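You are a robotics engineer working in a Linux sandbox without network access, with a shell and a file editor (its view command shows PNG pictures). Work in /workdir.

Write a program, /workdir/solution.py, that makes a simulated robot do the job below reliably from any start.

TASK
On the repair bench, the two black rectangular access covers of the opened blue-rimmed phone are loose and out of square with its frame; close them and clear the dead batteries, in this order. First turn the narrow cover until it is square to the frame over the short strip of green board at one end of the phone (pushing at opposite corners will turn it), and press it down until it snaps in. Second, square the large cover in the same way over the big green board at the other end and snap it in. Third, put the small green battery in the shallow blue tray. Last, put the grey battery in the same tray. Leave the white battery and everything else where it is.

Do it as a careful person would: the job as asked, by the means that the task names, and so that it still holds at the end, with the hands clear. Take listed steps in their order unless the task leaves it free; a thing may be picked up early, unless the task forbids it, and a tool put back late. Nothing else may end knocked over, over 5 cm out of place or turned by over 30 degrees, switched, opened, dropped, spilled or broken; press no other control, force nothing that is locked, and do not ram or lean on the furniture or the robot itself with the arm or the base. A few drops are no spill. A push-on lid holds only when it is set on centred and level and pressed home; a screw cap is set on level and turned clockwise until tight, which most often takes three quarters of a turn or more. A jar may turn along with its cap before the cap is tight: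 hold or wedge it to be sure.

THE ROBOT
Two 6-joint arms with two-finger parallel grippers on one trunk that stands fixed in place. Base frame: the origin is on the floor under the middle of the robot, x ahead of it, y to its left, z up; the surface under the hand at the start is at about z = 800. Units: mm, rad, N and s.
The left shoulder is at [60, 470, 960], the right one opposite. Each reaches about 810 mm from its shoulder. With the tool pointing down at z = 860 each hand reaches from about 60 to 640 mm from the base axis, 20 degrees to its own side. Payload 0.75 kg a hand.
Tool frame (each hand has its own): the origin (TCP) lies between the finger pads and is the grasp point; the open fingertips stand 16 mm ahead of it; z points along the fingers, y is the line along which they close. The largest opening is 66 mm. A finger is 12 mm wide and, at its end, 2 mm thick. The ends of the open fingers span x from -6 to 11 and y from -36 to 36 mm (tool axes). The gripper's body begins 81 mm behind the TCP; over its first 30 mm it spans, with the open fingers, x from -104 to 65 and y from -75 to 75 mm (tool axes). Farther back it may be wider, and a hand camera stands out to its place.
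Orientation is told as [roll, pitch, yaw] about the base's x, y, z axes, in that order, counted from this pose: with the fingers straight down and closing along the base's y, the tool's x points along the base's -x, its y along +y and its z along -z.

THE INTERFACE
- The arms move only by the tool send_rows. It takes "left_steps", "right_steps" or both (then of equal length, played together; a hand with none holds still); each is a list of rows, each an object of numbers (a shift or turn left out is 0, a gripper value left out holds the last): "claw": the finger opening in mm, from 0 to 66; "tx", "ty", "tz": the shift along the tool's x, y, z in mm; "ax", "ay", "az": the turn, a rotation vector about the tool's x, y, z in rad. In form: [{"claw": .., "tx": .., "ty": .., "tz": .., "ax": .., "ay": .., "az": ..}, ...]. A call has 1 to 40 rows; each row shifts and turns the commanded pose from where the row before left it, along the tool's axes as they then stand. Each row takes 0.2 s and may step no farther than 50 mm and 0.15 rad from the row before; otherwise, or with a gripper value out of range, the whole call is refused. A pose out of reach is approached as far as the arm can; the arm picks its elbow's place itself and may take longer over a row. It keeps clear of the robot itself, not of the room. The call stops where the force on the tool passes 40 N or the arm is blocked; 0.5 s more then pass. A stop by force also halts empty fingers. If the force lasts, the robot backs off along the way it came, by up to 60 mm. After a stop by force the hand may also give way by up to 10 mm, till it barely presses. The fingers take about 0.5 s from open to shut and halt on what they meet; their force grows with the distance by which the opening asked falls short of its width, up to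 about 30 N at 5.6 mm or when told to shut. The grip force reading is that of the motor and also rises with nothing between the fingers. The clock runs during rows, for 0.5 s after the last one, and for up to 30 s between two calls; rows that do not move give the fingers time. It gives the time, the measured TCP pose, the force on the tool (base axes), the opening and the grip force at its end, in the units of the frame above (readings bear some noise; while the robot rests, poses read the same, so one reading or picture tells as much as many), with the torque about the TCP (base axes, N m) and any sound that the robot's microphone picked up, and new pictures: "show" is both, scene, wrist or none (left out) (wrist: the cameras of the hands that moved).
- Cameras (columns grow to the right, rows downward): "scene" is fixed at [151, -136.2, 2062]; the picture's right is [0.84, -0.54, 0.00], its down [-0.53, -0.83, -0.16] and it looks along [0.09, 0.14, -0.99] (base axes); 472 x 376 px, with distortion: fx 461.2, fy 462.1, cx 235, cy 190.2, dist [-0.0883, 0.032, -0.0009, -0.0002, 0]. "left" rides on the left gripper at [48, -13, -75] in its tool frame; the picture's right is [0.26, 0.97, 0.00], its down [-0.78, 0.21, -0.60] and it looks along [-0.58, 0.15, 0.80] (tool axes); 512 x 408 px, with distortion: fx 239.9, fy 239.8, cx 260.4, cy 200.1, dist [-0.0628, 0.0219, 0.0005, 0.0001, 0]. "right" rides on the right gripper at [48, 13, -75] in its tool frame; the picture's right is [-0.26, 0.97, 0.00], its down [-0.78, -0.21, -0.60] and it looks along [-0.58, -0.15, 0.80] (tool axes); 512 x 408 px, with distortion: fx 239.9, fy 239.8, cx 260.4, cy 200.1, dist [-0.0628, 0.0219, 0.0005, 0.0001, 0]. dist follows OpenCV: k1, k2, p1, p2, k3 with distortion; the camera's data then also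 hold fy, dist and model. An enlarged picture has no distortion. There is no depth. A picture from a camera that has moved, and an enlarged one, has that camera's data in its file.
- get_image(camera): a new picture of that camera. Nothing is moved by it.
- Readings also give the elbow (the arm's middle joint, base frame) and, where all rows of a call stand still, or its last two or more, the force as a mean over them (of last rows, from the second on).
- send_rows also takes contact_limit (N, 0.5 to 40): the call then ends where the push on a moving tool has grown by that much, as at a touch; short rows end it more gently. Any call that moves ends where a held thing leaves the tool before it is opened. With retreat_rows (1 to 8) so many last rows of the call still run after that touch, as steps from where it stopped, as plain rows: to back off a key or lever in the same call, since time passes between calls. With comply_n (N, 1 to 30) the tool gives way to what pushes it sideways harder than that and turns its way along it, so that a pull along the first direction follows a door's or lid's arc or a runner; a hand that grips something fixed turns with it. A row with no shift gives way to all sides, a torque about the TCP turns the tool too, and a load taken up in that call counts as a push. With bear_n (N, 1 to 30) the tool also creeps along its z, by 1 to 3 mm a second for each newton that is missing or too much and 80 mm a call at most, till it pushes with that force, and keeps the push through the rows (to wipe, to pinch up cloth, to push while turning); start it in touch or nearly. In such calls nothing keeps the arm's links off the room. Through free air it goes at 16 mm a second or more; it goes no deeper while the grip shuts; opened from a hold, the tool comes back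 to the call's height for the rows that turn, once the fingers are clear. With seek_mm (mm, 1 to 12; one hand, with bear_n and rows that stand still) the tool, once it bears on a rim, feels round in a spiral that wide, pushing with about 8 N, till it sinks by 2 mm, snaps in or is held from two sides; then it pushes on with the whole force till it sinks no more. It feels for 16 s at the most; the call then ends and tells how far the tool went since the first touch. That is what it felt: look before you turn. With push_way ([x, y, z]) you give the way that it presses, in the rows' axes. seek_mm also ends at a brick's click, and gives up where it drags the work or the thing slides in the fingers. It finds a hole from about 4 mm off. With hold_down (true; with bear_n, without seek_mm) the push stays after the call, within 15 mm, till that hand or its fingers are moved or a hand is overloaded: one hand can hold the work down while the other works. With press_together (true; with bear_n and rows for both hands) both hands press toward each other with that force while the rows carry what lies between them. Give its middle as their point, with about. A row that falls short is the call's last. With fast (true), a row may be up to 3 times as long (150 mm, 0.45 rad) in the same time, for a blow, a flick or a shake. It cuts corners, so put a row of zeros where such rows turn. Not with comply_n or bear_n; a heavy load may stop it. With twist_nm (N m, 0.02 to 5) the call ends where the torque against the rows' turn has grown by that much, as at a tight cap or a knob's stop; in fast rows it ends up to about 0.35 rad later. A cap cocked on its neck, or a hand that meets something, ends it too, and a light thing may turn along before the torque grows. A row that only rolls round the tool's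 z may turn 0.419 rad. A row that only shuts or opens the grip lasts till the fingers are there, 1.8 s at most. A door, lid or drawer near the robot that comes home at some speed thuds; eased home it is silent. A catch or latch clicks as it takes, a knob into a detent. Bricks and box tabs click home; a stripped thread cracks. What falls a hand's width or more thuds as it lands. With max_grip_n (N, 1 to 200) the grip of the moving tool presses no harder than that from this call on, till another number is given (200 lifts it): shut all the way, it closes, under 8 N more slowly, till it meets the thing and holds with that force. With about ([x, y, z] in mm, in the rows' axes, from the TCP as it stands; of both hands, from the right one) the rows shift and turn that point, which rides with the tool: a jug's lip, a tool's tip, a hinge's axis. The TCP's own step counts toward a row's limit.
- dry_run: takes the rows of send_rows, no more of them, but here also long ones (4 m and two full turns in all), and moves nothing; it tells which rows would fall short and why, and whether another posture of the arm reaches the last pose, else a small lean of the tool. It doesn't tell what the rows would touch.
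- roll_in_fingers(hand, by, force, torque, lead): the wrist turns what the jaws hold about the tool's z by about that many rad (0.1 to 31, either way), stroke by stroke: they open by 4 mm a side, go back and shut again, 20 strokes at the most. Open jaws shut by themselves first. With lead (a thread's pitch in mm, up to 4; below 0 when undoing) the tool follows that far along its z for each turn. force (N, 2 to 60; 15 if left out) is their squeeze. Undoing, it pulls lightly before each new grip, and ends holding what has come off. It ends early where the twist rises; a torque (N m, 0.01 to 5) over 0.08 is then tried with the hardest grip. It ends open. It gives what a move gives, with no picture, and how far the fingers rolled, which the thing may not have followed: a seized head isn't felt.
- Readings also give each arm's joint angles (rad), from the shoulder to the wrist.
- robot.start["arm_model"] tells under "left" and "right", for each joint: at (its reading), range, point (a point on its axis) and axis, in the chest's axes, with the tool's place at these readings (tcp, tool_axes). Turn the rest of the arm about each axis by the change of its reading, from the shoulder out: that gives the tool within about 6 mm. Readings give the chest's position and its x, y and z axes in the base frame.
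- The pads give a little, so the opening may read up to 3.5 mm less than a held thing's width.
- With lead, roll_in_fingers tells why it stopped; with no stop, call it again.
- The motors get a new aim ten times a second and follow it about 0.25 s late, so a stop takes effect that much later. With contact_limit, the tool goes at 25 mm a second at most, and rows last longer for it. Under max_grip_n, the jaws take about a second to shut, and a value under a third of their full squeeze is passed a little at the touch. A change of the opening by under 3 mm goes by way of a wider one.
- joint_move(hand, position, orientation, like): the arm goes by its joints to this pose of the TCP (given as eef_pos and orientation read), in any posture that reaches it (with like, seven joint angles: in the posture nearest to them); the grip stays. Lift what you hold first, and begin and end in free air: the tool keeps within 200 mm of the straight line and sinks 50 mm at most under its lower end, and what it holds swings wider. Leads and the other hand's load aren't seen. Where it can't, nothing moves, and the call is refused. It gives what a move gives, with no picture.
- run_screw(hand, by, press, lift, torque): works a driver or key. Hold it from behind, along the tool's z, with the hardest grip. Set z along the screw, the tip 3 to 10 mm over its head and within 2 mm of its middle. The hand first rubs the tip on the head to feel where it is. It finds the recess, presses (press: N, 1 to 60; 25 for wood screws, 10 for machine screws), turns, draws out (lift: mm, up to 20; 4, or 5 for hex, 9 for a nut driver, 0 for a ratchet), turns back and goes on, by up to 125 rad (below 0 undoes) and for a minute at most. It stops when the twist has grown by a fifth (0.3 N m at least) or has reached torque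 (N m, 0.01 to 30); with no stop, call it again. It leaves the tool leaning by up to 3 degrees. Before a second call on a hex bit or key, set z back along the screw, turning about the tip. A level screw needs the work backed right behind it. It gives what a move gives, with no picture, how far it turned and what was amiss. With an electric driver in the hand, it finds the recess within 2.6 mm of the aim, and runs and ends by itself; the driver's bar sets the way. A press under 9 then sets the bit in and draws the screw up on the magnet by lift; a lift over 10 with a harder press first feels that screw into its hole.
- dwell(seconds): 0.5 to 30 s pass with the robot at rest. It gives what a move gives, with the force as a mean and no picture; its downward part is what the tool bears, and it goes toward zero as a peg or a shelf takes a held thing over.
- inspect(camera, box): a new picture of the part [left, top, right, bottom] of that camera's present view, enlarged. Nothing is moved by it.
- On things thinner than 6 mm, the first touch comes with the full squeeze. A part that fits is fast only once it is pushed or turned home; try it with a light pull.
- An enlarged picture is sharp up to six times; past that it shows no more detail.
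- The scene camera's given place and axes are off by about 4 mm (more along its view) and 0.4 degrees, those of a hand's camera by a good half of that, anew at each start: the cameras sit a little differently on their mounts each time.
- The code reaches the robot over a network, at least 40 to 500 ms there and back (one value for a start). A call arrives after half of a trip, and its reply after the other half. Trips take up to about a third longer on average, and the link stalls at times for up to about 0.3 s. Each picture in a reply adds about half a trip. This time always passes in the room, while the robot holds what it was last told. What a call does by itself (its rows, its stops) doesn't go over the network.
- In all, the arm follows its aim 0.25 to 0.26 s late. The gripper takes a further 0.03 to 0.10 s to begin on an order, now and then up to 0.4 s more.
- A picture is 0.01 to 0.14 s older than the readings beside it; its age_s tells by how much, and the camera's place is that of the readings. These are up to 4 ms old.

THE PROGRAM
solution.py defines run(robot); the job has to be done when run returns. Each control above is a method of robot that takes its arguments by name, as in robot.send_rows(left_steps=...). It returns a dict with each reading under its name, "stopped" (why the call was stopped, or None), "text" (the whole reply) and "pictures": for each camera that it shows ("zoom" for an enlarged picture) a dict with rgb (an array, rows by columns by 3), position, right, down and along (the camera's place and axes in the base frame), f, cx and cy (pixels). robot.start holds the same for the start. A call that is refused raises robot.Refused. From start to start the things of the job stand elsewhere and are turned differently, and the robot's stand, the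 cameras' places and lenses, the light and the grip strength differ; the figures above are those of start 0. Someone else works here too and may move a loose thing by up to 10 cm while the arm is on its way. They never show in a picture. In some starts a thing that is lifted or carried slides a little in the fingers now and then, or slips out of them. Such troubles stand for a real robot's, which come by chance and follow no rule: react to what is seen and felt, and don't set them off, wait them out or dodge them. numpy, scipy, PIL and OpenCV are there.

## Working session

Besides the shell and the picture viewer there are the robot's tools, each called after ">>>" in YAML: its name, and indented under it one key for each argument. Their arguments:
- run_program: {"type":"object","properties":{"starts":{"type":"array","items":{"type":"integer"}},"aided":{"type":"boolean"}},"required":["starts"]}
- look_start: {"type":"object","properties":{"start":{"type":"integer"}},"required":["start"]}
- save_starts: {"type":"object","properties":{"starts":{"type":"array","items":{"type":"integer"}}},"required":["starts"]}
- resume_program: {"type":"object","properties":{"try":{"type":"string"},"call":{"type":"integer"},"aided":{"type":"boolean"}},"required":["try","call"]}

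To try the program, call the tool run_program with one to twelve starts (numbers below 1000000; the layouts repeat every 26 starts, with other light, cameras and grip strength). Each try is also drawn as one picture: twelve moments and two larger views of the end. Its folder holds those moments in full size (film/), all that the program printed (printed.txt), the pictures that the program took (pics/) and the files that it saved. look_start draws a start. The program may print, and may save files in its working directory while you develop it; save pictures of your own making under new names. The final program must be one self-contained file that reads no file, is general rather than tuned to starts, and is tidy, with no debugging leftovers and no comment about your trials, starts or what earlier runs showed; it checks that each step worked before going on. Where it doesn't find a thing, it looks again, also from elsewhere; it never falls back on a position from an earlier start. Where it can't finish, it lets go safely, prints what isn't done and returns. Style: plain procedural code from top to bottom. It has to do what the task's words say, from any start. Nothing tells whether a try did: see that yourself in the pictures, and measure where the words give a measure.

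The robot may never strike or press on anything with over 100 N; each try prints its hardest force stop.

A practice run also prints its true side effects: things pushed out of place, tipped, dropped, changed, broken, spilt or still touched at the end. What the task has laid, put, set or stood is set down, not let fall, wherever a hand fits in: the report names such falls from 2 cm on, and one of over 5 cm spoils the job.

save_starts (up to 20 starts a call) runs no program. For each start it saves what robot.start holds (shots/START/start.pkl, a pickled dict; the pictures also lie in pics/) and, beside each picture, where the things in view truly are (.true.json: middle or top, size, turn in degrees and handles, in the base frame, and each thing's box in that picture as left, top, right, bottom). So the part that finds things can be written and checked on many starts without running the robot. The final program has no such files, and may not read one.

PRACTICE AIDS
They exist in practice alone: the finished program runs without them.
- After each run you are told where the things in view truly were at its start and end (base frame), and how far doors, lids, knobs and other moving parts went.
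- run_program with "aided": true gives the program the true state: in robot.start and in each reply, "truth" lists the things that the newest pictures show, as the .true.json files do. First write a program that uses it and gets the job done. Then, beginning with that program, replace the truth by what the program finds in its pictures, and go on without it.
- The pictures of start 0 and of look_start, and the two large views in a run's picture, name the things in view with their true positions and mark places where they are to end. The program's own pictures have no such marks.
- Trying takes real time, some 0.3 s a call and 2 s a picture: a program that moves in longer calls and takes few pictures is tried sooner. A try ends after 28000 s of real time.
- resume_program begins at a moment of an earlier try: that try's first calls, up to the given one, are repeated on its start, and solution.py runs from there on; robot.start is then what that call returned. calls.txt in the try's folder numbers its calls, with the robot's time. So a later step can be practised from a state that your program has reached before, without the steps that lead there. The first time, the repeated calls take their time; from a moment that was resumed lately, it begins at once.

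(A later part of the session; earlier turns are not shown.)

```bash
cd /workdir && cat src/35_edges.py src/40_things.py src/45_fit.py
```

```text
# ---------------------------------------------------------------- edge models
# A model is a table of edge points: x, y, z, the edge's direction (3 columns; the brighter side is on
# its right in a picture), the height of the wall under it and the radius to which that is rounded off.


def outline(x, y, z, length, width, radius, wall=0.0, bulge=0.0, bright=False, pitch=1.5):
    """Edge points of a rounded rectangle; `bright` if it is lighter than what is around it."""
    rows = []
    halves = np.array([length, width]) / 2
    for k in range(4):
        normal, along = about_z(k * np.pi / 2)[:2, 0], about_z(k * np.pi / 2)[:2, 1]
        out, span = halves[k % 2], halves[1 - k % 2] - radius
        count = int(2 * span / pitch)
        for s in ((np.arange(count) + 0.5) / max(count, 1) * 2 - 1) * span:
            rows.append(np.r_[normal * out + along * s, normal])
        count = int(radius * np.pi / 2 / pitch + 0.5)
        for a in (np.arange(count) + 0.5) / max(count, 1) * np.pi / 2:
            ray = normal * np.cos(a) + along * np.sin(a)
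            rows.append(np.r_[normal * (out - radius) + along * span + ray * radius, ray])
    rows = np.array(rows)
    ones = np.ones((len(rows), 1))
    way = rows[:, [3, 2]] * ([1, -1] if bright else [-1, 1])
    return np.hstack([rows[:, :2] + [x, y], z * ones, way, 0 * ones, wall * ones, bulge * ones])


def stroke(corners, pitch=1.5):
    """Edge points along a line through `corners`."""
    rows = []
    for start, end in zip(corners[:-1], corners[1:]):
        way = np.subtract(end, start)
        length = np.linalg.norm(way)
        for s in np.arange(pitch, length - pitch / 2, pitch):
            rows.append(np.r_[start + way * s / length, way / length, 0.0, 0.0])
    return np.array(rows)


def shade(picture, thing):
    """A grey picture in which this thing stands out from what it lies on, with the tray's shadows taken out."""
    red, green, blue = cv2.split(cv2.GaussianBlur(picture["rgb"].astype(np.float32), (0, 0), 0.7))
    bluish = np.clip(np.log((blue + 8) / (np.maximum(red, green) + 8)) / 0.35 - 0.2, 0, 1)
    if thing["name"] == "tray":
        return green + (40 - green) * bluish
    return blue + (220 - blue) * bluish if thing["base"] == "tray" else red


def edge_points(picture, seen, model):
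    """Points (camera frame), pixels and pixel normals of a model whose pose in the camera is `seen`."""
    outward = model[:, [4, 3, 5]] * [1, -1, 0]
    sight = model[:, :3] - inverse(seen)[:3, 3]
    slant = np.arctan2(np.sum(sight * outward, axis=1), -sight[:, 2])
    points = model[:, :3] + outward * (model[:, 7] * (np.cos(slant) - 1))[:, None]
    points[:, 2] += model[:, 7] * np.sin(slant) - model[:, 6] * (slant < 0)
    points = apply(seen, points)
    pixels = project(picture, points)
    way = project(picture, points + 0.1 * model[:, 3:6] @ seen[:3, :3].T) - pixels
    return points, pixels, way[:, ::-1] * [-1, 1] / np.maximum(np.linalg.norm(way, axis=1, keepdims=True), 1e-9)


def edge_offsets(image, pixels, normals, reach):
    """For each pixel, how far along its normal the nearest clear edge lies, and how clear it is (0 to 1)."""
    steps = np.arange(-np.ceil(reach) - 1.5, np.ceil(reach) + 1.6, 0.5)
    line = pixels[:, None] + steps[None, :, None] * normals[:, None]
    side = normals[:, None, ::-1] * [1, -1]
    profile = sum(sample(image, line + s * side) for s in (-1.2, 0.0, 1.2)) / 3
    slope = profile[:, 4:] - profile[:, :-4]
    steps = steps[2:-2]
    contrast = slope / (profile[:, 4:] + profile[:, :-4] + 40)
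    peak = (slope[:, 1:-1] >= slope[:, :-2]) & (slope[:, 1:-1] > slope[:, 2:])
    score = peak * np.clip(contrast[:, 1:-1], 0, 0.25) * np.exp(-0.5 * (steps[1:-1] / reach) ** 2)
    row, best = np.arange(len(pixels)), score.argmax(axis=1) + 1
    before, top, after = (slope[row, best + k] for k in (-1, 0, 1))
    offset = steps[best] + 0.25 * np.clip((after - before) / np.maximum(2 * top - before - after, 1e-6), -1, 1)
    return offset, np.clip((contrast[row, best] - 0.025) / 0.06, 0, 1) * (score[row, best - 1] > 0)


# ---------------------------------------------------------------- the things of the job (mm)

BENCH = 800.0
MIDDLE = frame([400.0, 40.0, BENCH])  # of the part of the bench that the hands reach

# One finger, with y counted outward from its face: its outline as the camera sees it, and two hulls.
FINGER_EDGES = [[(-18.3, 3.7, -36.8), (-4.75, 0, 0), (4.75, 0, 0)], [(4.75, 2.77, 0), (11.0, 17.0, -31.8)]]
FINGER_HULLS = [
    [(-5, 0, 0), (5, 0, 0), (5, 3, 0), (-30, 5, -66), (16, 0, -56), (16, 28, -56), (-30, 40, -66)],
    [(16, 0, -56), (16, 28, -56), (24, 0, -62), (24, 34, -62), (24, 0, -80), (24, 60, -80), (-30, 5, -75), (-30, 60, -75)],
]

# Colours, as the logarithms of green over red and of blue over red.
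GREY, GREEN, BLUE, YELLOW, ORANGE = (0, -0.08), (0.22, 0), (0.35, 0.74), (-0.16, -0.65), (-0.32, -0.55)


def eye(x, y, z, radius=1.7):
    return outline(x, y, z, 2 * radius, 2 * radius, radius, bright=True, pitch=min(1.5, 0.75 * radius))


def plate(x, y, z, length, width, pitch=1.5):
    return outline(x, y, z, length, width, 0, bright=True, pitch=pitch)


def patch(x, y, z, length, width, colour):
    xs, ys = np.meshgrid(np.linspace(-0.5, 0.5, 7) * length + x, np.linspace(-0.5, 0.5, 7) * width + y)
    return np.stack([xs, ys, np.full_like(xs, z)], -1), colour


def make_thing(name, size, edges, patches=(), **more):
    """A thing's frame has its origin in the middle of its underside."""
    return {"name": name, "size": np.array(size), "model": np.vstack(edges), "patches": patches, "grip": 0.0,
            "floor": [0, 0, size[2]], "base": None, "pose": None, "hand": None, "slid": np.zeros(3), **more}


def make_battery(name, width, length, colour, **more):
    edges = [outline(0, 0, 4.4, width, length, 1.5, wall=4.0), plate(0.197 * width, -0.308 * length, 4.6, 0.4 * width, 0.158 * length)]
    patches = [patch(0, 0, 4.6, 0.8 * width, 0.6 * length, colour), patch(0, 0.445 * length, 4.6, 0.8 * width, 2, YELLOW)]
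    return make_thing(name, (width, length, 4.6), edges, patches, base="tray", bed=3.7, **more)


def make_things():
    phone = make_thing(
        "phone", (74, 157, 7),
        [outline(0, 0, 4.6, 74, 157, 9, wall=1.4, bulge=2.4, pitch=2.0), plate(31.6, -17.55, 5.65, 5.0, 73.0, pitch=3.0),
         eye(-7.4, -23.95, 2.7, 1.1), eye(13.35, -29.05, 2.7, 1.0), eye(-24.7, 6.05, 2.7, 1.0)],
        [patch(0, -5, 2.7, 40, 60, GREY), patch(31.5, -18, 5.6, 2, 56, ORANGE)], floor=[0, -5, 2.7])
    narrow = make_thing(
        "narrow cover", (69, 20.6, 3.7),
        [plate(3.0, 2.97, 4.0, 31.5, 6.55), plate(-21.0, 6.5, 4.05, 8.65, 3.15), plate(12.3, -5.4, 3.9, 8.05, 1.8),
         eye(-28.0, -3, 3.8), eye(28.0, -3, 3.8)],
        base="phone", bed=3.6, seat=frame([0, -66.0, 3.6]), pressed=False)
    large = make_thing(
        "large cover", (69, 58, 3.7),
        [plate(17.0, 7.85, 3.8, 15.55, 29.55), plate(-19.5, -7.15, 3.6, 13.3, 20.35), plate(16.9, -14.15, 3.8, 8.65, 3.1),
         eye(-0.05, -1.05, 3.95, 4.6), eye(-0.05, -11.15, 3.95, 4.6), eye(-28.9, 20.95, 3.4), eye(28.9, -25.3, 3.4)],
        base="phone", bed=3.6, seat=frame([0, 47.2, 3.6]), pressed=False)
    green = make_battery("green battery", 44, 60, GREEN, slots=[(38.5, 1), (38.5, -1)])
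    grey = make_battery("grey battery", 61, 73, GREY, slots=[(23.5, 0), (23.5, 2), (22, 1), (22, -1)], grip=np.pi / 2)
    tray = make_thing(
        "tray", (115, 135, 13), [outline(0, 0, 12.5, 115, 135, 7, wall=10, bulge=0.5, pitch=2.5)],
        [patch(-45, 0, 2, 6, 110, BLUE), patch(45, 0, 2, 6, 110, BLUE)], floor=[0, 0, 3.7])
    return {"phone": phone, "narrow": narrow, "large": large, "green": green, "grey": grey, "tray": tray}


def corners(thing, pose, inset=0.0):
    """The corners of a thing's box at this pose."""
    size = thing["size"] - [2 * inset, 2 * inset, 0]
    return apply(pose, np.array([(x, y, z) for x in (-0.5, 0.5) for y in (-0.5, 0.5) for z in (0, 1)]) * size)


def both_fingers(points, width):
    points = np.array(points, float) + [0, width / 2, 0]
    return points * [1, -1, 1], points[::-1]


# ---------------------------------------------------------------- finding things in a view

# Doubts: how far a pose may be off, as three shifts (mm) and three turns (degrees) in base axes.
FIXED = [0.001] * 6
LEVEL = [10, 10, 0.01, 0.01, 0.01, 6]
LOOSE = [5, 5, 4, 6, 6, 6]
HAND_CAMERA = np.array([0.01, 0.01, 5, 3, 3, 0.01])
SCENE_CAMERA = [0.01, 0.01, 5, 0.2, 0.2, 0.01]
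# Sweeps: how far off an edge is looked for, round by round (pixels).
NARROW_SWEEP = (3.5, 3, 2.5, 2, 1.5, 1.5)
SWEEP = (7, 5, 4, 3, 2, 2, 1.5)
WIDE_SWEEP = (12, 9) + SWEEP
GLARE = 0.25  # how far bright areas may spread over their edges (pixels)
HALF_TURN = frame([0, 0, 0], about_z(np.pi))


def nudged(pose, change, pivot):
    """`pose` turned about `pivot` and shifted, both in base axes."""
    spin = turn(change[3:])
    return frame(spin @ (pose[:3, 3] - pivot) + pivot + change[:3], spin @ pose[:3, :3])


def colour_error(view, thing, seen):
    """How far the colours of a thing's patches are from the right ones; a hidden patch counts as middling."""
    errors = []
    for points, colour in thing["patches"]:
        points = apply(seen, points)
        rgb = np.log(sample(view["picture"]["rgb"], project(view["picture"], points))[in_view(view, points)] + 5.0)
        shades = np.outer(np.linspace(0.8, 2, 7), colour)
        errors.append(np.linalg.norm(np.median(rgb[:, 1:] - rgb[:, :1], axis=0) - shades, axis=1).min() if len(rgb) > 12 else 0.25)
    return max(errors, default=0.0)


def fit(view, thing, guess, doubt, camera_doubt, reaches):
    """Adjust a thing's pose, and the camera's, until its model lies on edges at most `reaches` pixels away.

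    Tells the share of the model that is "shown", and the share of that which the picture bears out ("match").
    """
    picture = view["picture"]
    image = shade(picture, thing)
    doubts = np.r_[camera_doubt[:3], np.radians(camera_doubt[3:]), doubt[:3], np.radians(doubt[3:]), GLARE]
    camera, pose, change = view["pose"], guess, np.zeros(13)
    for reach in reaches:
        points, pixels, normals = edge_points(picture, inverse(camera) @ pose, thing["model"])
        visible = in_view(view, points[None])[0]
        offset, clear = edge_offsets(image, pixels + change[12] * normals, normals, reach)
        pull = np.stack([np.sum((project(picture, points + axis / 100) - pixels) * normals, 1) * 100 for axis in camera[:3, :3]], 1)
        points = apply(camera, points)
        slope = np.column_stack([-pull, np.cross(pull, points - view["pivot"]),
                                 pull, np.cross(points - guess[:3, 3], pull), np.ones(len(pull))])
        step = np.zeros(13)
        for scale in (reach, reach / 2, reach / 3, reach / 3):
            robust = slope.T * clear * visible / reach ** 2 / (1 + ((offset - slope @ step) / scale) ** 2) ** 2
            step = np.linalg.solve(robust @ slope + np.diag(doubts ** -2), robust @ offset - change / doubts ** 2)
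        change += step
        camera, pose = nudged(view["pose"], change[:6], view["pivot"]), nudged(guess, change[6:12], guess[:3, 3])
    match = np.sum(visible & (clear > 0.3) & (np.abs(offset) < 0.7 * reach)) / max(visible.sum(), 12)
    return {"camera": camera, "pose": pose, "shown": visible.mean(), "match": match,
            "colour": colour_error(view, thing, inverse(camera) @ pose)}


def merit(result):
    return result["match"] + 0.5 * result["shown"] - 0.5 * max(0.0, result["colour"] - 0.25)


def search(view, thing, guess, radius, degrees, cell, count=1):
    """The likeliest poses of a thing in the plane of `guess`, at most this far from it, best first."""
    picture, model = view["picture"], thing["model"]
    model = model[::max(1, len(model) // 90)]
    inner, edge = int(radius / cell), int(np.hypot(model[:, 0], model[:, 1]).max() / cell) + 2
    ticks = np.arange(-inner - edge, inner + edge + 1) * cell
    grid = np.stack(np.broadcast_arrays(ticks[None, :], ticks[:, None], np.median(model[:, 2])), -1)
    points = apply(inverse(view["pose"]) @ guess, grid)
    plan = cv2.GaussianBlur(np.log(sample(shade(picture, thing), project(picture, points)) + 20), (0, 0), 0.6)
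    along_y, along_x = np.gradient(plan)
    strength, known = np.hypot(along_x, along_y), in_view(view, points)
    maps = []
    for angle in np.arange(24) * np.pi / 12:
        agree = (along_x * np.cos(angle) + along_y * np.sin(angle)) / (strength + 1e-6)
        score = np.clip(agree * 5 - 4, 0, 1) * np.clip(strength / 0.07, 0, 1)
        score = cv2.GaussianBlur(cv2.dilate(score.astype(np.float32), np.ones((2, 2), np.uint8)), (0, 0), 0.8)
        maps.append(np.where(known, score, 0.3).astype(np.float32))
    side, steps = 2 * inner + 1, int(np.radians(degrees) * edge / 1.5)
    yaws = np.arange(-steps, steps + 1) * 1.5 / edge
    scores = np.zeros((len(yaws), side, side), np.float32)
    for total, yaw in zip(scores, yaws):
        cells = np.ceil(model[:, :2] @ about_z(yaw)[:2, :2].T / cell).astype(int) + edge
        ways = np.round((np.arctan2(-model[:, 3], model[:, 4]) + yaw) * 12 / np.pi).astype(int) % 24
        for (column, row), way in zip(cells, ways):
            total += maps[way][row:row + side, column:column + side]
    best, best_yaw, poses = scores.max(axis=0), scores.argmax(axis=0), []
    while len(poses) < count and best.max() > 0:
        row, column = np.unravel_index(best.argmax(), best.shape)
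        poses.append(guess @ frame([(column - inner) * cell, (row - inner) * cell, 0], about_z(yaws[best_yaw[row, column]])))
        cv2.circle(best, (int(column), int(row)), 8, -1, -1)
    return poses
```

```bash
cd /workdir && cat src/50_look.py
```

```text
def credible(result):
    """The less of a thing is shown, the better that part has to match."""
    return result["match"] > max(0.62, 0.92 - 0.6 * result["shown"]) and result["shown"] > 0.14 and result["colour"] < 0.55


def best_fit(view, thing, guesses, doubt, camera_doubt, reaches):
    results = [fit(view, thing, guess, doubt, camera_doubt, reaches) for guess in guesses]
    return max(filter(credible, results), key=merit, default=None)


def sure(result, match):
    return result is not None and result["match"] > match


def better(near, far, margin=0.1):
    """A fit near the expected place gives way only to a clearly better one elsewhere."""
    return far if far and (not near or merit(far) > merit(near) + margin) else near


def both_ways(guesses):
    return guesses + [guess @ HALF_TURN for guess in guesses]


def find_anywhere(view, thing, middle, radius, camera_doubt, reaches):
    """The best fit of a thing that lies on the bench within `radius` of `middle`, or None."""
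    guesses = search(view, thing, at_height(levelled(middle), BENCH), radius, 90, 2.0, 5)
    return best_fit(view, thing, both_ways(guesses), LEVEL, camera_doubt, reaches)


def find_level(view, thing, camera_doubt):
    """The fit of a thing on the bench, near its last place or farther off; it also corrects the camera's pose."""
    last = at_height(levelled(thing["pose"]), BENCH)
    found = best_fit(view, thing, [last], LEVEL, camera_doubt, WIDE_SWEEP)
    if not sure(found, 0.93):
        found = better(found, best_fit(view, thing, search(view, thing, last, 22, 12, 1.5, 3), LEVEL, camera_doubt, SWEEP), 0.03)
    if not sure(found, 0.8):
        found = better(found, find_anywhere(view, thing, last, 130, camera_doubt, WIDE_SWEEP))
    return found


def lying_flat(thing, pose, base):
    """The pose of a thing if it lay flat at that place: inside its base, on the base's rim or on the bench."""
    within, half = inverse(base["pose"]) @ pose, base["size"][:2] / 2
    if np.all(np.abs(corners(thing, within, 2)[:, :2]) < half - 1):
        return at_height(levelled(pose), BENCH + thing["bed"])
    return at_height(levelled(pose), BENCH + base["size"][2] * np.all(np.abs(within[:2, 3]) < half))


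def find_loose(view, thing, base):
    """The fit of a thing that is held, or that lies in or on its base in any way."""
    found = None
    if thing["pose"] is not None:
        guesses = [guess for up in (0, -3.5, 3.5) for guess in search(view, thing, raised(thing["pose"], up), 8, 10, 0.8)]
        found = best_fit(view, thing, guesses, LOOSE, FIXED, NARROW_SWEEP)
    if not thing["hand"] and not sure(found, 0.8):
        guesses = [guess for up in (2, 7) for guess in search(view, thing, raised(base["pose"], up), 120, 180, 1.3, 3)]
        found = better(found, best_fit(view, thing, both_ways(guesses), LOOSE, FIXED, SWEEP))
    if not found:
        return None
    # Height and tilt are hard to see: unless the picture clearly differs, they are taken as expected.
    expected = thing["pose"] if thing["hand"] else lying_flat(thing, found["pose"], base)
    off = inverse(expected) @ found["pose"]
    if abs(off[2, 3] - 0.5) < 3 and tilt_of(off) < 0.08:
        return best_fit(view, thing, [expected @ at_height(levelled(off), 0)], LEVEL, FIXED, NARROW_SWEEP) or found
    return found


# ---------------------------------------------------------------- looking

K0, K1 = 0.1, 0.5
LOOK_HEIGHT = 60.0  # of the fingertips over the bench


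def measure_tips(arm, picture):
    """Find the open fingertips in a hand camera's picture: this fixes where they are for that camera."""
    edges = [stroke(finger, 1.0) for edge in FINGER_EDGES for finger in both_fingers(edge, arm["width"])]
    fingers, view = make_thing("fingers", (0, 0, 0), edges), plain_view(picture)
    guesses = [arm["read"] @ TIP @ frame(shift) for shift in np.vstack([np.zeros(3), 3 * np.eye(3), -3 * np.eye(3)])]
    best = best_fit(view, fingers, guesses, [4, 4, 4, 0.1, 0.1, 0.1], FIXED, WIDE_SWEEP)
    if best:
        arm["tip"] = inverse(arm["read"]) @ best["pose"]


def hand_picture(arm):
    return arm["robot"].get_image(camera=arm["side"])["pictures"][arm["side"]]


def hand_view(arm):
    tips, view = true_pose(arm), plain_view(hand_picture(arm))
    view.update(pose=tips @ inverse(arm["read"] @ arm["tip"]) @ view["pose"], pivot=tips[:3, 3])
    return hiding(view, [apply(tips, finger) for hull in FINGER_HULLS for finger in both_fingers(hull, arm["width"])])


def scene_view(robot):
    """An enlarged picture of the bench within the hands' reach."""
    camera = robot.start["pictures"]["scene"]
    area = apply(MIDDLE, [(x, y, 0) for x in (-230, 230) for y in (-340, 360)])
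    pixels = project(camera, apply(inverse(camera_pose(camera)), area))
    box = np.r_[np.maximum(pixels.min(axis=0), 0), np.minimum(pixels.max(axis=0), camera["rgb"].shape[1::-1])]
    return plain_view(robot.inspect(camera="scene", box=[int(value) for value in box])["pictures"]["zoom"])


def is_over(thing, base, margin=0.0):
    return np.all(np.abs(apply(inverse(base["pose"]), thing["pose"][:3, 3])[:2]) < base["size"][:2] / 2 + margin)


def rides_on(thing, base):
    """Whether a thing has to be looked for together with its base: unless it lies flat on the bench, it has."""
    if thing["hand"] or thing["pose"] is None:
        return True
    return is_over(thing, base, 45.0 if thing["pose"][2, 3] > BENCH + 1 else 0.0)


def see(arm, things, thing):
    """Measure a thing from where the hand is, with the phone or tray that it is on or over. False if it isn't seen.

    What lies on the bench gives the camera's true height and tilt, and so the arm's error.
    """
    view, base, riders = hand_view(arm), thing, []
    if thing["base"] and rides_on(thing, things[thing["base"]]):
        base = things[thing["base"]]
        riders = [other for other in things.values() if other["base"] == thing["base"] and rides_on(other, base)]
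    if thing["hand"]:
        thing["pose"] = true_pose(arm) @ thing["in hand"]
    known = [rider for rider in riders if rider["pose"] is not None]
    doubt = HAND_CAMERA * min(1.0, K0 + K1 * np.abs(arm["angles"] - arm["seen at"])[:5].max())
    found = find_level(hiding(view, [corners(rider, rider["pose"], 1.5) for rider in known]), base, doubt)
    if not found:
        return False
    arm["seen at"] = arm["angles"] if found["shown"] * found["match"] > 0.4 else arm["seen at"]
    read, tips = arm["read"] @ arm["tip"], found["camera"] @ inverse(view["pose"]) @ true_pose(arm)
    arm["shift"], arm["spin"] = tips[:3, 3] - read[:3, 3], turn(turn_of(tips[:3, :3] @ read[:3, :3].T))
    for rider in known:
        rider["pose"] = tips @ rider["in hand"] if rider["hand"] else found["pose"] @ inverse(base["pose"]) @ rider["pose"]
    base["pose"], view["pose"] = found["pose"], found["camera"]
    for rider in riders:
        if rider is thing or rider["pose"] is None:
            found = find_loose(view, rider, base)
            if found:
                rider["pose"] = found["pose"]
            elif rider is thing:
                return False
    if thing["hand"]:
        thing["in hand"] = inverse(tips) @ thing["pose"]
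    return True


def must_see(arm, things, thing):
    if not see(arm, things, thing):
        raise RuntimeError(f"lost sight of the {thing['name']}")


def withdraw(arm, height=LOOK_HEIGHT):
    """Lift the hand to this height over the bench, at first straight up, and only then open it."""
    now = true_pose(arm)
    if now[2, 3] < BENCH + 25:
        move(arm, raised(now, 18))
    if now[2, 3] < BENCH + height - 15:
        move(arm, within_reach(arm, at_height(now, BENCH + height)), speed=120, claw=WIDE)


def park(arm):
    """Take the hand out of the way and out of the fixed camera's view of the bench."""
    place = np.array([340.0, np.copysign(420.0, arm["shoulder"][1]), BENCH + 220])
    if np.linalg.norm(true_pose(arm)[:3, 3] - place) > 40:
        withdraw(arm)
        move(arm, pointing_down(place, 0.0), speed=200, claw=WIDE)


def clear_way(arms, arm):
    for other in arms:
        if other is not arm:
            park(other)


def survey(arms, things, arm=None):
    """Look over the whole bench with the fixed camera, or with this arm's."""
    clear_way(arms, arm)
    if arm:
        withdraw(arm)
        move(arm, pointing_down([380.0, np.copysign(110.0, arm["shoulder"][1]), BENCH + 230], 0.0), speed=200, claw=WIDE)
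    view = hand_view(arm) if arm else scene_view(arms[0]["robot"])
    for key in ("phone", "tray", "green", "grey"):
        found = find_anywhere(view, things[key], MIDDLE, 380, HAND_CAMERA if arm else SCENE_CAMERA, SWEEP if arm else NARROW_SWEEP)
        if found:
            things[key]["pose"] = found["pose"]
    things["narrow"]["pose"] = things["large"]["pose"] = None


def hover(arms, pose, height):
    """Bring the nearer hand over this pose, square to it; returns its arm."""
    arm = min(arms, key=lambda arm: bearing(arm, pose[:3, 3])[0])
    clear_way(arms, arm)
    outward = bearing(arm, pose[:3, 3])[1]
    yaw = outward + wrap(2 * (yaw_of(pose) - outward)) / 2
    withdraw(arm)
    move(arm, within_reach(arm, pointing_down(np.r_[pose[:2, 3], BENCH + height], yaw)), speed=160, claw=WIDE)
    return arm


def look_over(arms, things, thing):
    """Find a thing from above; if it isn't where it was, or its base is unknown, search with each camera in turn."""
    base = things[thing["base"]]
    for round_, looker in enumerate([None, None, *arms]):
        if round_ > 0:
            survey(arms, things, looker)
        if base["pose"] is not None:
            for height in (LOOK_HEIGHT, 2.2 * LOOK_HEIGHT):
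                if see(hover(arms, (base if thing["pose"] is None else thing)["pose"], height), things, thing):
                    return
    raise RuntimeError(f"cannot find the {thing['name']} or the {base['name']}")
```

```bash
cd /workdir && cat src/60_handle.py src/70_job.py
```

```text
# ---------------------------------------------------------------- handling things

GRIP = 20.0  # N
CARRY_HEIGHT = 22.0  # of a carried thing over the bench: just clear of the tray's rim
HOVER = 4.2  # of a thing over its place while it is lined up: this keeps the fingertips off the phone's rim


def gap(thing, pose, other):
    """How far apart the thing's corners are at these two poses, seen from above."""
    return np.linalg.norm((corners(thing, pose) - corners(thing, other))[:, :2], axis=1).max()


def settled(pose):
    """A measured pose without a tilt that is too small to be real."""
    return levelled(pose) if tilt_of(pose) < 0.06 else pose


def grip_width(thing):
    return np.abs(about_z(thing["grip"])[:, 1]) @ thing["size"]


def in_the_way(things, thing):
    """The neighbour of a thing that an open finger would come down on, if there is one."""
    out = grip_width(thing) / 2 + 4
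    fingers = apply(thing["pose"] @ frame([0, 0, 0], about_z(thing["grip"])), [(x, y, 0) for x in (-6, 6) for y in (-out, out)])
    for other in things.values():
        if other is not thing and "seat" not in other and other["pose"] is not None and not is_over(thing, other):
            if np.all(np.abs(apply(inverse(other["pose"]), fingers)) < other["size"] * [0.5, 0.5, 1] + [5, 5, -1], axis=1).any():
                return other
    return None


def easiest_carry(arms, things, thing, spots, leans):
    """The best arm, grasp (in the thing's frame) and spot (in its base's), and the arm's stretch at both ends."""
    base, plans = things[thing["base"]], []
    for arm, yaw, lean, spot in itertools.product(arms, (0, np.pi), leans, spots):
        grasp = pointing_down([0, 0, 0.5 + 7.5 * abs(np.sin(lean))], thing["grip"] + yaw, lean)
        ends = [levelled(thing["pose"]) @ grasp, base["pose"] @ spot @ grasp]
        postures = [posture(arm, within_reach(arm, end)) for end in ends]
        if all(angles is not None for angles in postures):
            stretches = np.array([stretch(arm, reading_for(arm, end)) for end in ends])
            cost = 3 * abs(lean) + (lean < 0) + 0.3 * abs(postures[0][5] - postures[1][5]) + max(0, stretches.max() - 555) / 8
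            plans.append((cost + 50 * (stretches.max() > WORK_REACH), arm, grasp, spot, stretches))
    if not plans:
        raise RuntimeError(f"no way to take the {thing['name']}")
    return min(plans, key=lambda plan: plan[0])[1:]


def slide(arms, things, thing, shift):
    """Slide a thing over the bench with the fingertips resting on it."""
    arm = hover(arms, thing["pose"], LOOK_HEIGHT)
    must_see(arm, things, thing)
    place = apply(thing["pose"], thing["floor"])
    distance, outward = bearing(arm, place)
    tips = pointing_down(place, outward, -0.4 if distance + max(0, shift @ about_z(outward)[:, 0]) > 555 else 0.0)
    move(arm, raised(tips, 20), speed=80, claw=22)
    move(arm, raised(tips, -4), speed=25)
    move(arm, raised(frame(shift) @ tips, -4), speed=25)
    withdraw(arm)
    for other in things.values():
        if other["pose"] is not None and other["base"] and things[other["base"]] is thing and is_over(other, thing):
            other["pose"] = frame(shift) @ other["pose"]
    thing["pose"] = frame(shift) @ thing["pose"]
    must_see(arm, things, thing)
    thing["slid"] = thing["slid"] + (apply(thing["pose"], thing["floor"]) - place) * [1, 1, 0]


def prepare(arms, things, thing, spots, leans):
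    """Find a thing and the way to carry it, first sliding it clear of a neighbour and drawing nearer what is out of reach."""
    base = things[thing["base"]]
    for _ in range(4):
        neighbour = in_the_way(things, thing)
        arm, grasp, spot, stretches = easiest_carry(arms, things, thing, spots, leans)
        if neighbour:
            away = (thing["pose"] - neighbour["pose"])[:3, 3] * [1, 1, 0]
            slide(arms, things, thing, 25 * away / np.linalg.norm(away))
        elif stretches.max() > WORK_REACH:
            far = thing if stretches[0] > stretches[1] and not is_over(thing, base) else base
            inward = -about_z(bearing(arm, far["pose"][:3, 3])[1])[:, 0]
            slide(arms, things, far, inward * min(40.0, stretches.max() - WORK_REACH + 8))
        else:
            clear_way(arms, arm)
            return arm, grasp, spot
        look_over(arms, things, thing)
    raise RuntimeError(f"cannot get at the {thing['name']}")


def come_over(arm, things, thing, grasp):
    """Bring the open fingers close over a thing, looking on the way; returns the fingertips' pose on it."""
    withdraw(arm)
    for height, speed in ((45, 160), (14, 50)):
        planned = thing["pose"]
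        move(arm, raised(settled(planned) @ grasp, height), speed=speed, claw=WIDE)
        must_see(arm, things, thing)
        if gap(thing, thing["pose"], planned) > 25:
            raise RuntimeError(f"the {thing['name']} has moved")
    return settled(thing["pose"]) @ grasp


def check_hold(arm, thing, width):
    if abs(arm["width"] + 1 - width) > 4.5:
        raise RuntimeError(f"the {thing['name']} is not in the fingers")


def pick_up(arm, things, thing, grasp):
    tips, width, snaps = come_over(arm, things, thing, grasp), grip_width(thing), arm["snaps"]
    set_fingers(arm, width + 8)
    arrive(arm, tips, 1.2, 0.7, tries=4)
    thing["hand"], thing["in hand"] = arm["side"], inverse(grasp)
    set_fingers(arm, 0, max_grip_n=GRIP)
    check_hold(arm, thing, width)
    if arm["snaps"] > snaps:
        raise RuntimeError(f"the {thing['name']} snapped in as it was gripped")
    thing["in hand"] = frame([0, 0, true_pose(arm)[2, 3] - tips[2, 3]]) @ inverse(grasp)
    move(arm, at_height(true_pose(arm), max(BENCH + CARRY_HEIGHT, tips[2, 3] + 10)), speed=25)
    check_hold(arm, thing, width)


def release(arm, thing):
    thing["pose"], thing["hand"] = true_pose(arm) @ thing["in hand"], None
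    set_fingers(arm, arm["width"] + 6)
    withdraw(arm)


def line_up(arm, things, thing, spot, tolerance):
    """Carry the held thing to just over a spot on its base, until it is seen to be there."""
    base, width = things[thing["base"]], arm["width"] + 1
    for attempt in range(10):
        target = base["pose"] @ raised(spot, HOVER)
        tips = target @ inverse(thing["in hand"])
        tips[2, 3] = max(tips[2, 3], target[2, 3])
        near = attempt > 0 and gap(thing, thing["pose"], target) < 8
        if near:
            arrive(arm, tips, 0.75 * tolerance, 1.6 * tolerance, tries=8)
        else:
            over = raised(tips, BENCH + CARRY_HEIGHT - target[2, 3])
            move(arm, at_height(true_pose(arm), over[2, 3]), over, speed=80)
        check_hold(arm, thing, width)
        must_see(arm, things, thing)
        if near and gap(thing, thing["pose"], base["pose"] @ spot) < tolerance * (1 + attempt / 20):
            return


def let_go(arms, things):
    """Set down whatever is still held, right where it is, and lift the hands."""
    for arm in arms:
        for thing in things.values():
            if thing["hand"] == arm["side"]:
                now = true_pose(arm)
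                if arm["width"] > 2 and now[2, 3] > BENCH + 9:
                    move(arm, at_height(now, BENCH + 7), speed=25)
                release(arm, thing)
                thing["pose"] = at_height(levelled(thing["pose"]), BENCH + 3)
        withdraw(arm)


# ---------------------------------------------------------------- the job


def seat_gap(things, cover):
    return gap(cover, cover["pose"], things["phone"]["pose"] @ cover["seat"])


def snapped(arms):
    return sum(arm["snaps"] for arm in arms) > 0


def press_in(arm, things, cover, grasp):
    """Press on the middle of a cover, harder each time, until it snaps."""
    tips, snaps = raised(come_over(arm, things, cover, grasp), cover["size"][2]), arm["snaps"]
    cover["pressed"] = True
    if seat_gap(things, cover) > 2.5:
        raise RuntimeError(f"the {cover['name']} does not lie in its seat")
    set_fingers(arm, 5)
    arrive(arm, tips, 1.5, 1.5, tries=3)
    for force in (6, 12, 20):
        if arm["snaps"] == snaps:
            bear_down(arm, force)
    withdraw(arm)


def close_cover(arms, things, cover):
    """Turn a cover square over its seat, lay it in and press it until it is heard to snap."""
    look_over(arms, things, cover)
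    arm, grasp, seat = prepare(arms, things, cover, [cover["seat"]], [0.0])
    if not snapped(arms):
        if cover["pressed"] or seat_gap(things, cover) > 2.5:
            # Close to its seat, a cover has to be taken from above the phone's rim.
            over_rim = BENCH + things["phone"]["size"][2] - cover["pose"][2, 3]
            cover["pressed"] = False
            pick_up(arm, things, cover, raised(grasp, max(0.0, over_rim) * (seat_gap(things, cover) < 8)))
            line_up(arm, things, cover, seat, 0.6)
            release(arm, cover)
            cover["pose"] = at_height(cover["pose"], BENCH + seat[2, 3])
        press_in(arm, things, cover, grasp)
        must_see(arm, things, cover)
    if not snapped(arms) or seat_gap(things, cover) > 4:
        raise RuntimeError(f"the {cover['name']} has not snapped in")


def slide_back(arms, things, thing):
    """Return a thing that was drawn nearer to where it lay."""
    for _ in range(2):
        if np.linalg.norm(thing["slid"]) > 15:
            slide(arms, things, thing, -thing["slid"])


def in_tray(things, battery):
    box = corners(battery, inverse(things["tray"]["pose"]) @ battery["pose"])
    return np.all(np.abs(box[:, :2]) < things["tray"]["size"][:2] / 2) and box[::2, 2].max() < 12.5


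def tray_spots(things, battery):
    """The places for a battery at the ends of the tray: those beside the other battery, or else those on it."""
    spots = [frame([0, side * y, battery["bed"]], about_z(quarters * np.pi / 2)) for side in (-1, 1) for y, quarters in battery["slots"]]
    other = things["grey" if battery is things["green"] else "green"]
    if other["pose"] is None or not is_over(other, things["tray"]):
        return spots
    taken = corners(other, inverse(things["tray"]["pose"]) @ other["pose"])[:, 1]
    spans = [corners(battery, spot)[:, 1] for spot in spots]
    room = [max(taken.min() - span.max(), span.min() - taken.max()) for span in spans]
    if max(room) > 2:
        return [spot for spot, free in zip(spots, room) if free > 2]
    return [raised(spot, other["size"][2]) for spot, free in zip(spots, room) if free > max(room) - 6]


def put_in_tray(arms, things, battery):
    look_over(arms, things, battery)
    if not in_tray(things, battery):
        arm, grasp, spot = prepare(arms, things, battery, tray_spots(things, battery), [0.0, 0.25, -0.25, 0.45, -0.45, 0.6])
        pick_up(arm, things, battery, grasp)
        line_up(arm, things, battery, spot, 1.5)
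        move(arm, raised(true_pose(arm), 1 - HOVER), speed=15)
        release(arm, battery)
        must_see(arm, things, battery)
        if not in_tray(things, battery):
            raise RuntimeError(f"the {battery['name']} does not lie in the tray")


def clear_hands(arms, things, _):
    clear_way(arms, None)


def attempt(arms, things, step, key, times):
    """Do a step, starting it afresh after each setback. False if it could not be done."""
    for arm in arms:
        arm["snaps"] = 0
    for _ in range(times):
        try:
            let_go(arms, things)
            step(arms, things, things.get(key))
            return True
        except (RuntimeError, arms[0]["robot"].Refused) as trouble:
            print(f"Setback: {trouble}.")
    return False


def run(robot):
    arms, things = [make_arm(robot, side) for side in ("right", "left")], make_things()
    for arm in arms:
        measure_tips(arm, robot.start["pictures"][arm["side"]])
    steps = [(close_cover, "narrow"), (close_cover, "large"), (put_in_tray, "green"), (put_in_tray, "grey")]
    while steps and attempt(arms, things, *steps[0], times=8):
        steps.pop(0)
    for key in ("phone", "tray"):
        attempt(arms, things, slide_back, key, times=2)
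    attempt(arms, things, clear_hands, None, times=3)
    print("Not done: " + ", ".join(things[key]["name"] for _, key in steps) if steps else "All done.")
```

```bash
cd /workdir && cat dev/mk dev/lg dev/h.py dev/none.py dev/drop.py dev/d1.py; echo ----; cat dev/rp.py dev/seq.py dev/reg.py dev/w7.py dev/k3.py dev/t2.py; ls runs | head -80; nproc
```

```text
#!/bin/bash
cd /workdir; cat src/*.py dev/h.py $1 > solution.py; python3 -m py_compile solution.py
#!/bin/bash
# usage: lg start [from_call to_call] -> newest log of that start
cat $(ls -d /workdir/runs/*_start$1 | tail -1)/log.txt | sed 's/  */ /g; s/\. / /g; s/\.\]/]/g; s/\[ /[/g; s/array//g; s/\.,/,/g; s/ -0 / 0 /g; s/ -0 / 0 /g; s/ 0 0 0 / 0 /; s/\/1\.00\//\/1\//g; s/stopped in row/row/; s/; the commanded.*//' | awk -v a=${2:-0} -v b=${3:-9999} '$1 ~ /^[0-9]+$/ {n=$1} n>=a && n<=b' | cut -c1-${W:-140} | sed ${E:-'s/.err.\[.*//'} | grep -v '^ STOP'

# ---- dev harness
import pickle,time
np.set_printoptions(suppress=True,linewidth=200,precision=2)
KEY={'phone':'blue opened phone','narrow':'speaker cover','large':'board cover','green':'old green battery','grey':'worn grey battery','tray':'shallow blue tray'}
LOG=open('log.txt','w'); REC=[]; SEEN=[]; G={}
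def note(*a): print(*a,file=LOG,flush=True)
def sh(p): return None if p is None else np.r_[p[:3,3],np.degrees(Rotation.from_matrix(p[:3,:3]).as_euler('xyz'))].round(1)
def sht(p): return sh(p@frame([0,0,0],DOWN))
class Spy:
    def __init__(s,r): s.r=r; s.start=r.start; s.Refused=r.Refused; s.last=r.start; s.n=0; s.t=0
    def __getattr__(s,n):
        def f(**k):
            rep=getattr(s.r,n)(**k); s.last=rep; s.n+=1; s.t=rep.get('time_s',s.t)
            REC.append((n,k,{a:b for a,b in rep.items() if a!='pictures'}))
            if rep.get('stopped'): note('   STOP',s.n,rep['stopped'])
            if rep.get('heard'): note('   HEARD',s.n,rep['heard'])
            return rep
        return f
def spy_on(name,after=None,before=None):
    old=globals()[name]
    def new(*a,**k):
        if before: before(*a,**k)
        try: r=old(*a,**k)
        except RuntimeError as e:
            if name in ('close_cover','put_in_tray'): note('!! SETBACK',G['robot'].n,e)
            raise
        if after: after(r,*a,**k)
        return r
    new.__name__=name; globals()[name]=new
def res(r): return '-' if not r else '%.2f/%.2f/%.2f'%(r['match'],r['shown'],r['colour'])
Q=[]
spy_on('find_level',lambda r,v,t:Q.append(t['name'][:5]+' '+res(r)))
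spy_on('find_loose',lambda r,v,t,b:Q.append(t['name'][:5]+' '+res(r)))
spy_on('find_anywhere',lambda r,v,t,*a:Q.append('(any '+t['name'][:5]+' '+res(r)+')'))
def _before_see(arm,things,thing):
    G['pre']=pickle.dumps(({k:v for k,v in arm.items() if k!='robot'},{k:{a:b for a,b in t.items() if a in('pose','hand','in hand')} for k,t in things.items()},thing['name']))
def _see(r,arm,things,thing):
    SEEN.append((G['robot'].n,G['pre']))
    b=things[thing['base']] if thing['base'] else None
    rel=sh(thing['pose'])
    if b and thing['pose'] is not None and rides_on(thing,b): rel='rel %s base %s'%(sh(inverse(b['pose']@thing.get('seat',np.eye(4)))@thing['pose']),sh(b['pose'])[[0,1,5]])
    note(' ',G['robot'].n,arm['side'][0],'H' if thing['hand'] else '', 'z%.1f'%true_pose(arm)[2,3],' '.join(Q),rel,'err',np.r_[arm['shift'][2],np.degrees(turn_of(arm['spin']))[:2]].round(1),'' if r else 'NOT SEEN'); Q.clear()
spy_on('see',_see,_before_see)
spy_on('survey',lambda r,arms,things,arm=None:(note('survey',G['robot'].n,' '.join(Q),[sh(t['pose'])[[0,1,5]] for t in things.values() if t['pose'] is not None]),Q.clear()))
spy_on('easiest_carry',lambda r,*a:note('plan',r[0]['side'],sht(r[1])[3:],sh(r[2])[[1,5]],r[3].round()))
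spy_on('measure_tips',lambda r,arm,p:note('tips',arm['side'],sh(arm['tip'])[:3]))
for _n in ('close_cover','put_in_tray'): spy_on(_n,None,lambda arms,things,t:note('==',t['name'],G['robot'].n,'t',G['robot'].t))
spy_on('slide',None,lambda arms,things,t,s:note('slide',t['name'],s))
spy_on('bear_down',None,lambda arm,f:note('   press',f,G['robot'].n))
spy_on('check_hold',None,lambda arm,t,w:abs(arm['width']+1-w)>1.5 and note('   width',arm['width'],w))
def _arr(r,arm,goal,*a,**k): note('   arrive x%d'%(G['robot'].n-G['n0']),(true_pose(arm)[:3,3]-goal[:3,3]).round(1),'z%.1f'%goal[2,3])
spy_on('arrive',_arr,lambda *a,**k:G.update(n0=G['robot'].n))
_run=run
def run(robot):
    G['robot']=Spy(robot); t=time.process_time()
    try: _run(G['robot'])
    finally:
        note('END calls',G['robot'].n,'t',G['robot'].t,'cpu',round(time.process_time()-t)); pickle.dump(REC,open('rec.pkl','wb')); pickle.dump(SEEN,open('seen.pkl','wb'))


# practice only: let things fall on the way, to exercise the recovery
_send=send; _sd=line_up; DR={}
def line_up(arm,things,thing,spot,tol):
    DR[thing['name']]=DR.get(thing['name'],0)+1
    if DR[thing['name']]<=DROPS.get(thing['name'],0): G['drop']=(things,thing)
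    return _sd(arm,things,thing,spot,tol)
def send(arm,path,claw=None,**o):
    if G.get('drop'):
        things,thing=G.pop('drop'); rng=np.random.default_rng(int(G['robot'].t*10)); base=things[thing['base']]
        if 'seat' in thing: k=rng.integers(1,len(path)+1)
        else:
            d=np.array([(np.abs(apply(inverse(base['pose']),forward(arm,a)[0][:3,3])[:2])-base['size'][:2]/2).max() for a in path])
            k=np.abs(d-rng.uniform(-25,40)).argmin()+1
        _send(arm,path[:k]+[path[k-1]]*2); _send(arm,[path[k-1]]*2,min(66,arm['width']+6)); _send(arm,[path[k-1]]*3,0)
        raise RuntimeError('test drop')
    return _send(arm,path,claw,**o)
def truth_note(r,arm,things,thing):
    tr={t['name']:t for t in G['robot'].last.get('truth',[])}
    key=[k for k in things if things[k] is thing][0]
    if KEY[key] in tr and thing['pose'] is not None and (tr[KEY[key]].get('tilt',0)>1 or tilt_of(thing['pose'])>0.03):
        t=tr[KEY[key]]; note('      true',t['centre'],t['yaw'],'tilt',t['tilt'],'| est',apply(thing['pose'],[0,0,thing['size'][2]/2]).round(),round(np.degrees(yaw_of(thing['pose']))),round(np.degrees(tilt_of(thing['pose']))))
spy_on('see',truth_note)
DROPS={'green battery':1,'grey battery':1}
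def close_cover(*a): pass
----
# replay helper: rebuild the views of a run
from u import *
import time
globals().update(src())
def sh(p): return None if p is None else np.r_[p[:3,3],np.degrees(Rotation.from_matrix(p[:3,:3]).as_euler('xyz'))].round(1)
def rundir(s): return sorted(glob.glob(f'/workdir/runs/*_start{s}'))[-1] if '_' not in str(s) else f'/workdir/runs/{s}'
class Rb:
    def __init__(s,pic): s.pic=pic
    def get_image(s,camera): return {'pictures':{camera:s.pic}}
def state(s,n):
    d=rundir(s)
    for k,b in pickle.load(open(d+'/seen.pkl','rb')):
        if k==n:
            arm,th,name=pickle.loads(b); T=make_things()
            for k in th: T[k].update(th[k])
            rec=pickle.load(open(d+'/rec.pkl','rb')); i=sum(r[0] in('get_image','inspect') for r in rec[:n])-1
            f=sorted((x for x in glob.glob(d+'/pics/*.png') if '/000_' not in x),key=lambda x:int(os.path.basename(x).split('_')[0])); arm['robot']=Rb(loadpic(f[i]))
            return arm,T,[t for t in T.values() if t['name']==name][0]
def calls(s): return [k for k,b in pickle.load(open(rundir(s)+'/seen.pkl','rb'))]
def draw(view,items,k=2,camera=None):
    pic=view['picture']; im=cv2.resize(pic['rgb'],None,fx=k,fy=k,interpolation=cv2.INTER_CUBIC)
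    for t,pose in items:
        pts,px,n=edge_points(pic,inverse(view['pose'] if camera is None else camera)@pose,t['model']); vis=in_view(view,pts[None])[0]
        off,cl=edge_offsets(shade(pic,t),px,n,1.5)
        for p,v,o,c in zip(px,vis,off,cl):
            q=np.round((p+0.5)*k-0.5).astype(int)
            if 0<=q[0]<im.shape[1]-1 and 0<=q[1]<im.shape[0]-1: im[q[1]:q[1]+2,q[0]:q[0]+2]=(0,0,255) if not v else (0,255,0) if c>0.3 and abs(o)<1.05 else (255,0,0)
    return im
if __name__=='__main__':
    ims=[]
    for a in sys.argv[1:]:
        s,n=a.split(':'); arm,T,t=state(s,int(n)); ok=see(arm,T,t); v=hand_view(arm)
        b=T[t['base']] if t['base'] and rides_on(t,T[t['base']]) else None
        im=draw(v,[(x,x['pose']) for x in (b,t) if x is not None and x['pose'] is not None],k=1.5)
        cv2.putText(im,a,(5,20),0,0.7,(255,255,0),2); ims.append(im[:480]); print(a,ok)
    save("dev/m.png",cv2.resize(tile(ims,2),None,fx=0.8,fy=0.8,interpolation=cv2.INTER_AREA))
# sequential replay: the arm's error is carried on from look to look
from rp import *
g=see.__globals__; Q=[]
for nm in ('find_level','find_loose'):
    def mk(old):
        def new(v,t,*a):
            r=old(v,t,*a); Q.append((t['name'][:5],r)); return r
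        return new
    g[nm]=mk(g[nm])
def replay(s,lo=0,hi=9999,verbose=False):
    A={}; prev=None; out=[]; lastT=None; rec_post={}
    for n in calls(s):
        if n>hi: break
        arm,T,t=state(s,n)
        if np.abs(arm['spin']@arm['spin'].T-np.eye(3)).max()>1e-3: break
        z_old=arm['shift'][2]
        arm.update(A.get(arm['side'],{'seen at':np.full(6,9.0)}))
        if lastT:
            if np.linalg.norm((T['phone']['pose']-lastT['phone']['pose'])[:2,3])<9: 
                for k in ('narrow','large'):
                    if T[k]['pose'] is not None: T[k]['pose']=lastT['phone']['pose']@inverse(T['phone']['pose'])@T[k]['pose']
                T['phone']['pose']=lastT['phone']['pose']
            for k in T:
                if T[k]['hand'] and lastT[k]['hand']: T[k]['in hand']=lastT[k]['in hand']
        Q.clear(); ok=see(arm,T,t); lastT=T
        A[arm['side']]={k:arm[k] for k in ('shift','spin','seen at')}
        e=np.r_[arm['shift'][2],np.degrees(turn_of(arm['spin']))[:2]]
        rel=sh(inverse(T['phone']['pose']@t['seat'])@t['pose'])[[0,1,2,5]] if 'seat' in t else ''
        out.append((n,arm['side'],e,[r['match'] if r else 0 for k,r in Q]))
        if verbose and n>=lo: print(n,arm['side'][0],'H' if t['hand'] else ' ','z%.1f'%true_pose(arm)[2,3],' '.join(k+(' %.2f/%.2f'%(r['match'],r['shown']) if r else ' -') for k,r in Q),e.round(1),rel)
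    return out
if __name__=='__main__':
    for a in sys.argv[1:]:
        if '=' in a: k,v=a.split('='); g[k]=float(v); continue
        s,lo,hi=a.split(':'); replay(s,int(lo),int(hi),True)
# replay all looks of some runs; print the doubtful ones
from rp import *
g=see.__globals__; Q=[]
for nm in ('find_level','find_loose'):
    def mk(old):
        def new(v,t,*a):
            r=old(v,t,*a); Q.append((t['name'][:5],r)); return r
        return new
    g[nm]=mk(g[nm])
lim=float(sys.argv[1]); M={}; t0=time.time(); N=0
for s in sys.argv[2:]:
    for n in calls(s):
        arm,T,t=state(s,n)
        if np.abs(arm['spin']@arm['spin'].T-np.eye(3)).max()>1e-3: continue
        z0=arm['shift'][2]; Q.clear(); ok=see(arm,T,t); N+=1
        for k,r in Q: M.setdefault(k,[]).append(r['match'] if r else 0)
        if not ok or min(r['match'] if r else 0 for k,r in Q)<lim: print(f'{s}:{n}',ok,' '.join(k+(' %.2f/%.2f'%(r['match'],r['shown']) if r else ' -') for k,r in Q),'dz %.1f'%(arm['shift'][2]-z0))
print({k:(len(v),round(float(np.mean(v)),3)) for k,v in M.items()},'%.2f s'%((time.time()-t0)/N))
from rp import *
BA={(s,n):(cam,read,tip) for s,n,cam,read,tip in pickle.load(open('dev/BA.pkl','rb'))}; COV=pickle.load(open('dev/COV.pkl','rb'))
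g=see.__globals__; old=g['best_fit']; L=[]
def bf(view,thing,guesses,doubt,cd,re):
    if len(sys.argv)>1: g['GLARE']=float(sys.argv[1]) if thing['name']=='phone' else 0.25
    r=old(view,thing,guesses,doubt,cd,re)
    if r: L.append((thing['name'],doubt,r))
    return r
g['best_fit']=bf
E=[]
for (s,n),(cam,read,tip) in BA.items():
    arm,T,t=state(s,n); L.clear(); ok=see(arm,T,t); P=inverse(T['phone']['pose']); k='narrow' if t is T['narrow'] else 'large'
    d=(P@t['pose']); e=np.r_[d[:2,3],yaw_of(d)*50]-COV[s][k]; dt=(P@true_pose(arm))[:3,3]-(cam@tip)[:3,3]
    lo=[r for nm,dd,r in L if nm==t['name'] and dd is LOOSE][-1]; ph=[r for nm,dd,r in L if nm=='phone'][-1]
    E.append(np.r_[e,dt,lo['pose'][2,3]-(803.6 if k=='narrow' else 807),np.degrees(tilt_of(lo['pose'])),true_pose(arm)[2,3]-800])
    if np.abs(e).max()>0.45 or abs(dt[2])>1.2: print(s,n,k,E[-1],'%.2f %.2f'%(ph['match'],ph['shown']))
E=np.array(E)
for m in (E[:,-1]<35,E[:,-1]>35): print('mean',E[m].mean(0),'\nstd ',E[m].std(0))
from w1 import *
globals().update(src())
class R: pass
r=R(); r.start=pickle.load(open('shots/0/start.pkl','rb')); A=[make_arm(r,s) for s in ('right','left')]
for s in range(26):
    T=truth_things(s); o=f'{s:2d}'
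    for k in ('narrow','large','green','grey'):
        t=T[k]; nb=in_the_way(T,t)
        arm,g,spot,st=easiest_carry(A,T,t,[t['seat']] if 'seat' in t else tray_spots(T,t),[0.0] if 'seat' in t else [0.0, 0.25, -0.25, 0.45, -0.45, 0.6])
        o+=f" | {arm['side'][0]} {st[0]:.0f} {st[1]:.0f}"+('' if 'seat' in t else f" l{np.arcsin(-(about_z(-yaw_of(g))@g[:3,:3])[0,2]):.2f} y{spot[1,3]:.0f}")+(' NB '+nb['name'] if nb else '')+(' FAR' if st.max()>WORK_REACH else '')
        t['pose']=T[t['base']]['pose']@spot
    print(o)
from rp import *
s=sys.argv[1]; rec=pickle.load(open(rundir(s)+'/rec.pkl','rb'))
class R: pass
r=R(); r.start=pickle.load(open('shots/0/start.pkl','rb'))
cmd={}
def rd(rep,side): return frame(rep[side+'_eef_pos'],Rotation.from_euler('xyz',rep[side+'_orientation']).as_matrix()@DOWN)
lo,hi=int(sys.argv[2]),int(sys.argv[3])
for i,(n,k,rep) in enumerate(rec,1):
    if n!='send_rows': continue
    side='left' if 'left_steps' in k else 'right'
    if lo<=i<=hi:
        rows=k[side+'_steps']; prev=last[side]
        c=prev
        tot=np.eye(4)
        for w in rows: tot=tot@frame([w['tx'],w['ty'],w['tz']],turn([w['ax'],w['ay'],w['az']]))
        print(i,side[0],len(rows),'cmd',(prev[:3,:3]@tot[:3,3]).round(1),'went',(rd(rep,side)-prev)[:3,3].round(1),'tip',(rd(rep,side)@TIP)[:3,3].round(1),'F',rep[side+'_contact_force'],'w',rep[side+'_grip_width'],rep[side+'_grip_force'],'t',rep['time_s'])
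        if rep['stopped']: print(rep['text'][:700])
    last={x:rd(rep,x) for x in ('left','right')}
003_start0
005_start0
005_start1
006_start0
007_start0
008_start0
009_start0
009_start8
010_start1
010_start3
011_start0
012_start0
013_start0
014_start0
015_start0
016_start0
016_start3
017_start0
018_start0
018_start16
018_start2
019_start104
019_start106
020_start130
020_start140
020_start146
020_start151
021_start208
021_start210
022_start12
022_start23
022_start8
023_start219
023_start223
023_start227
023_start228
024_start19
2
```

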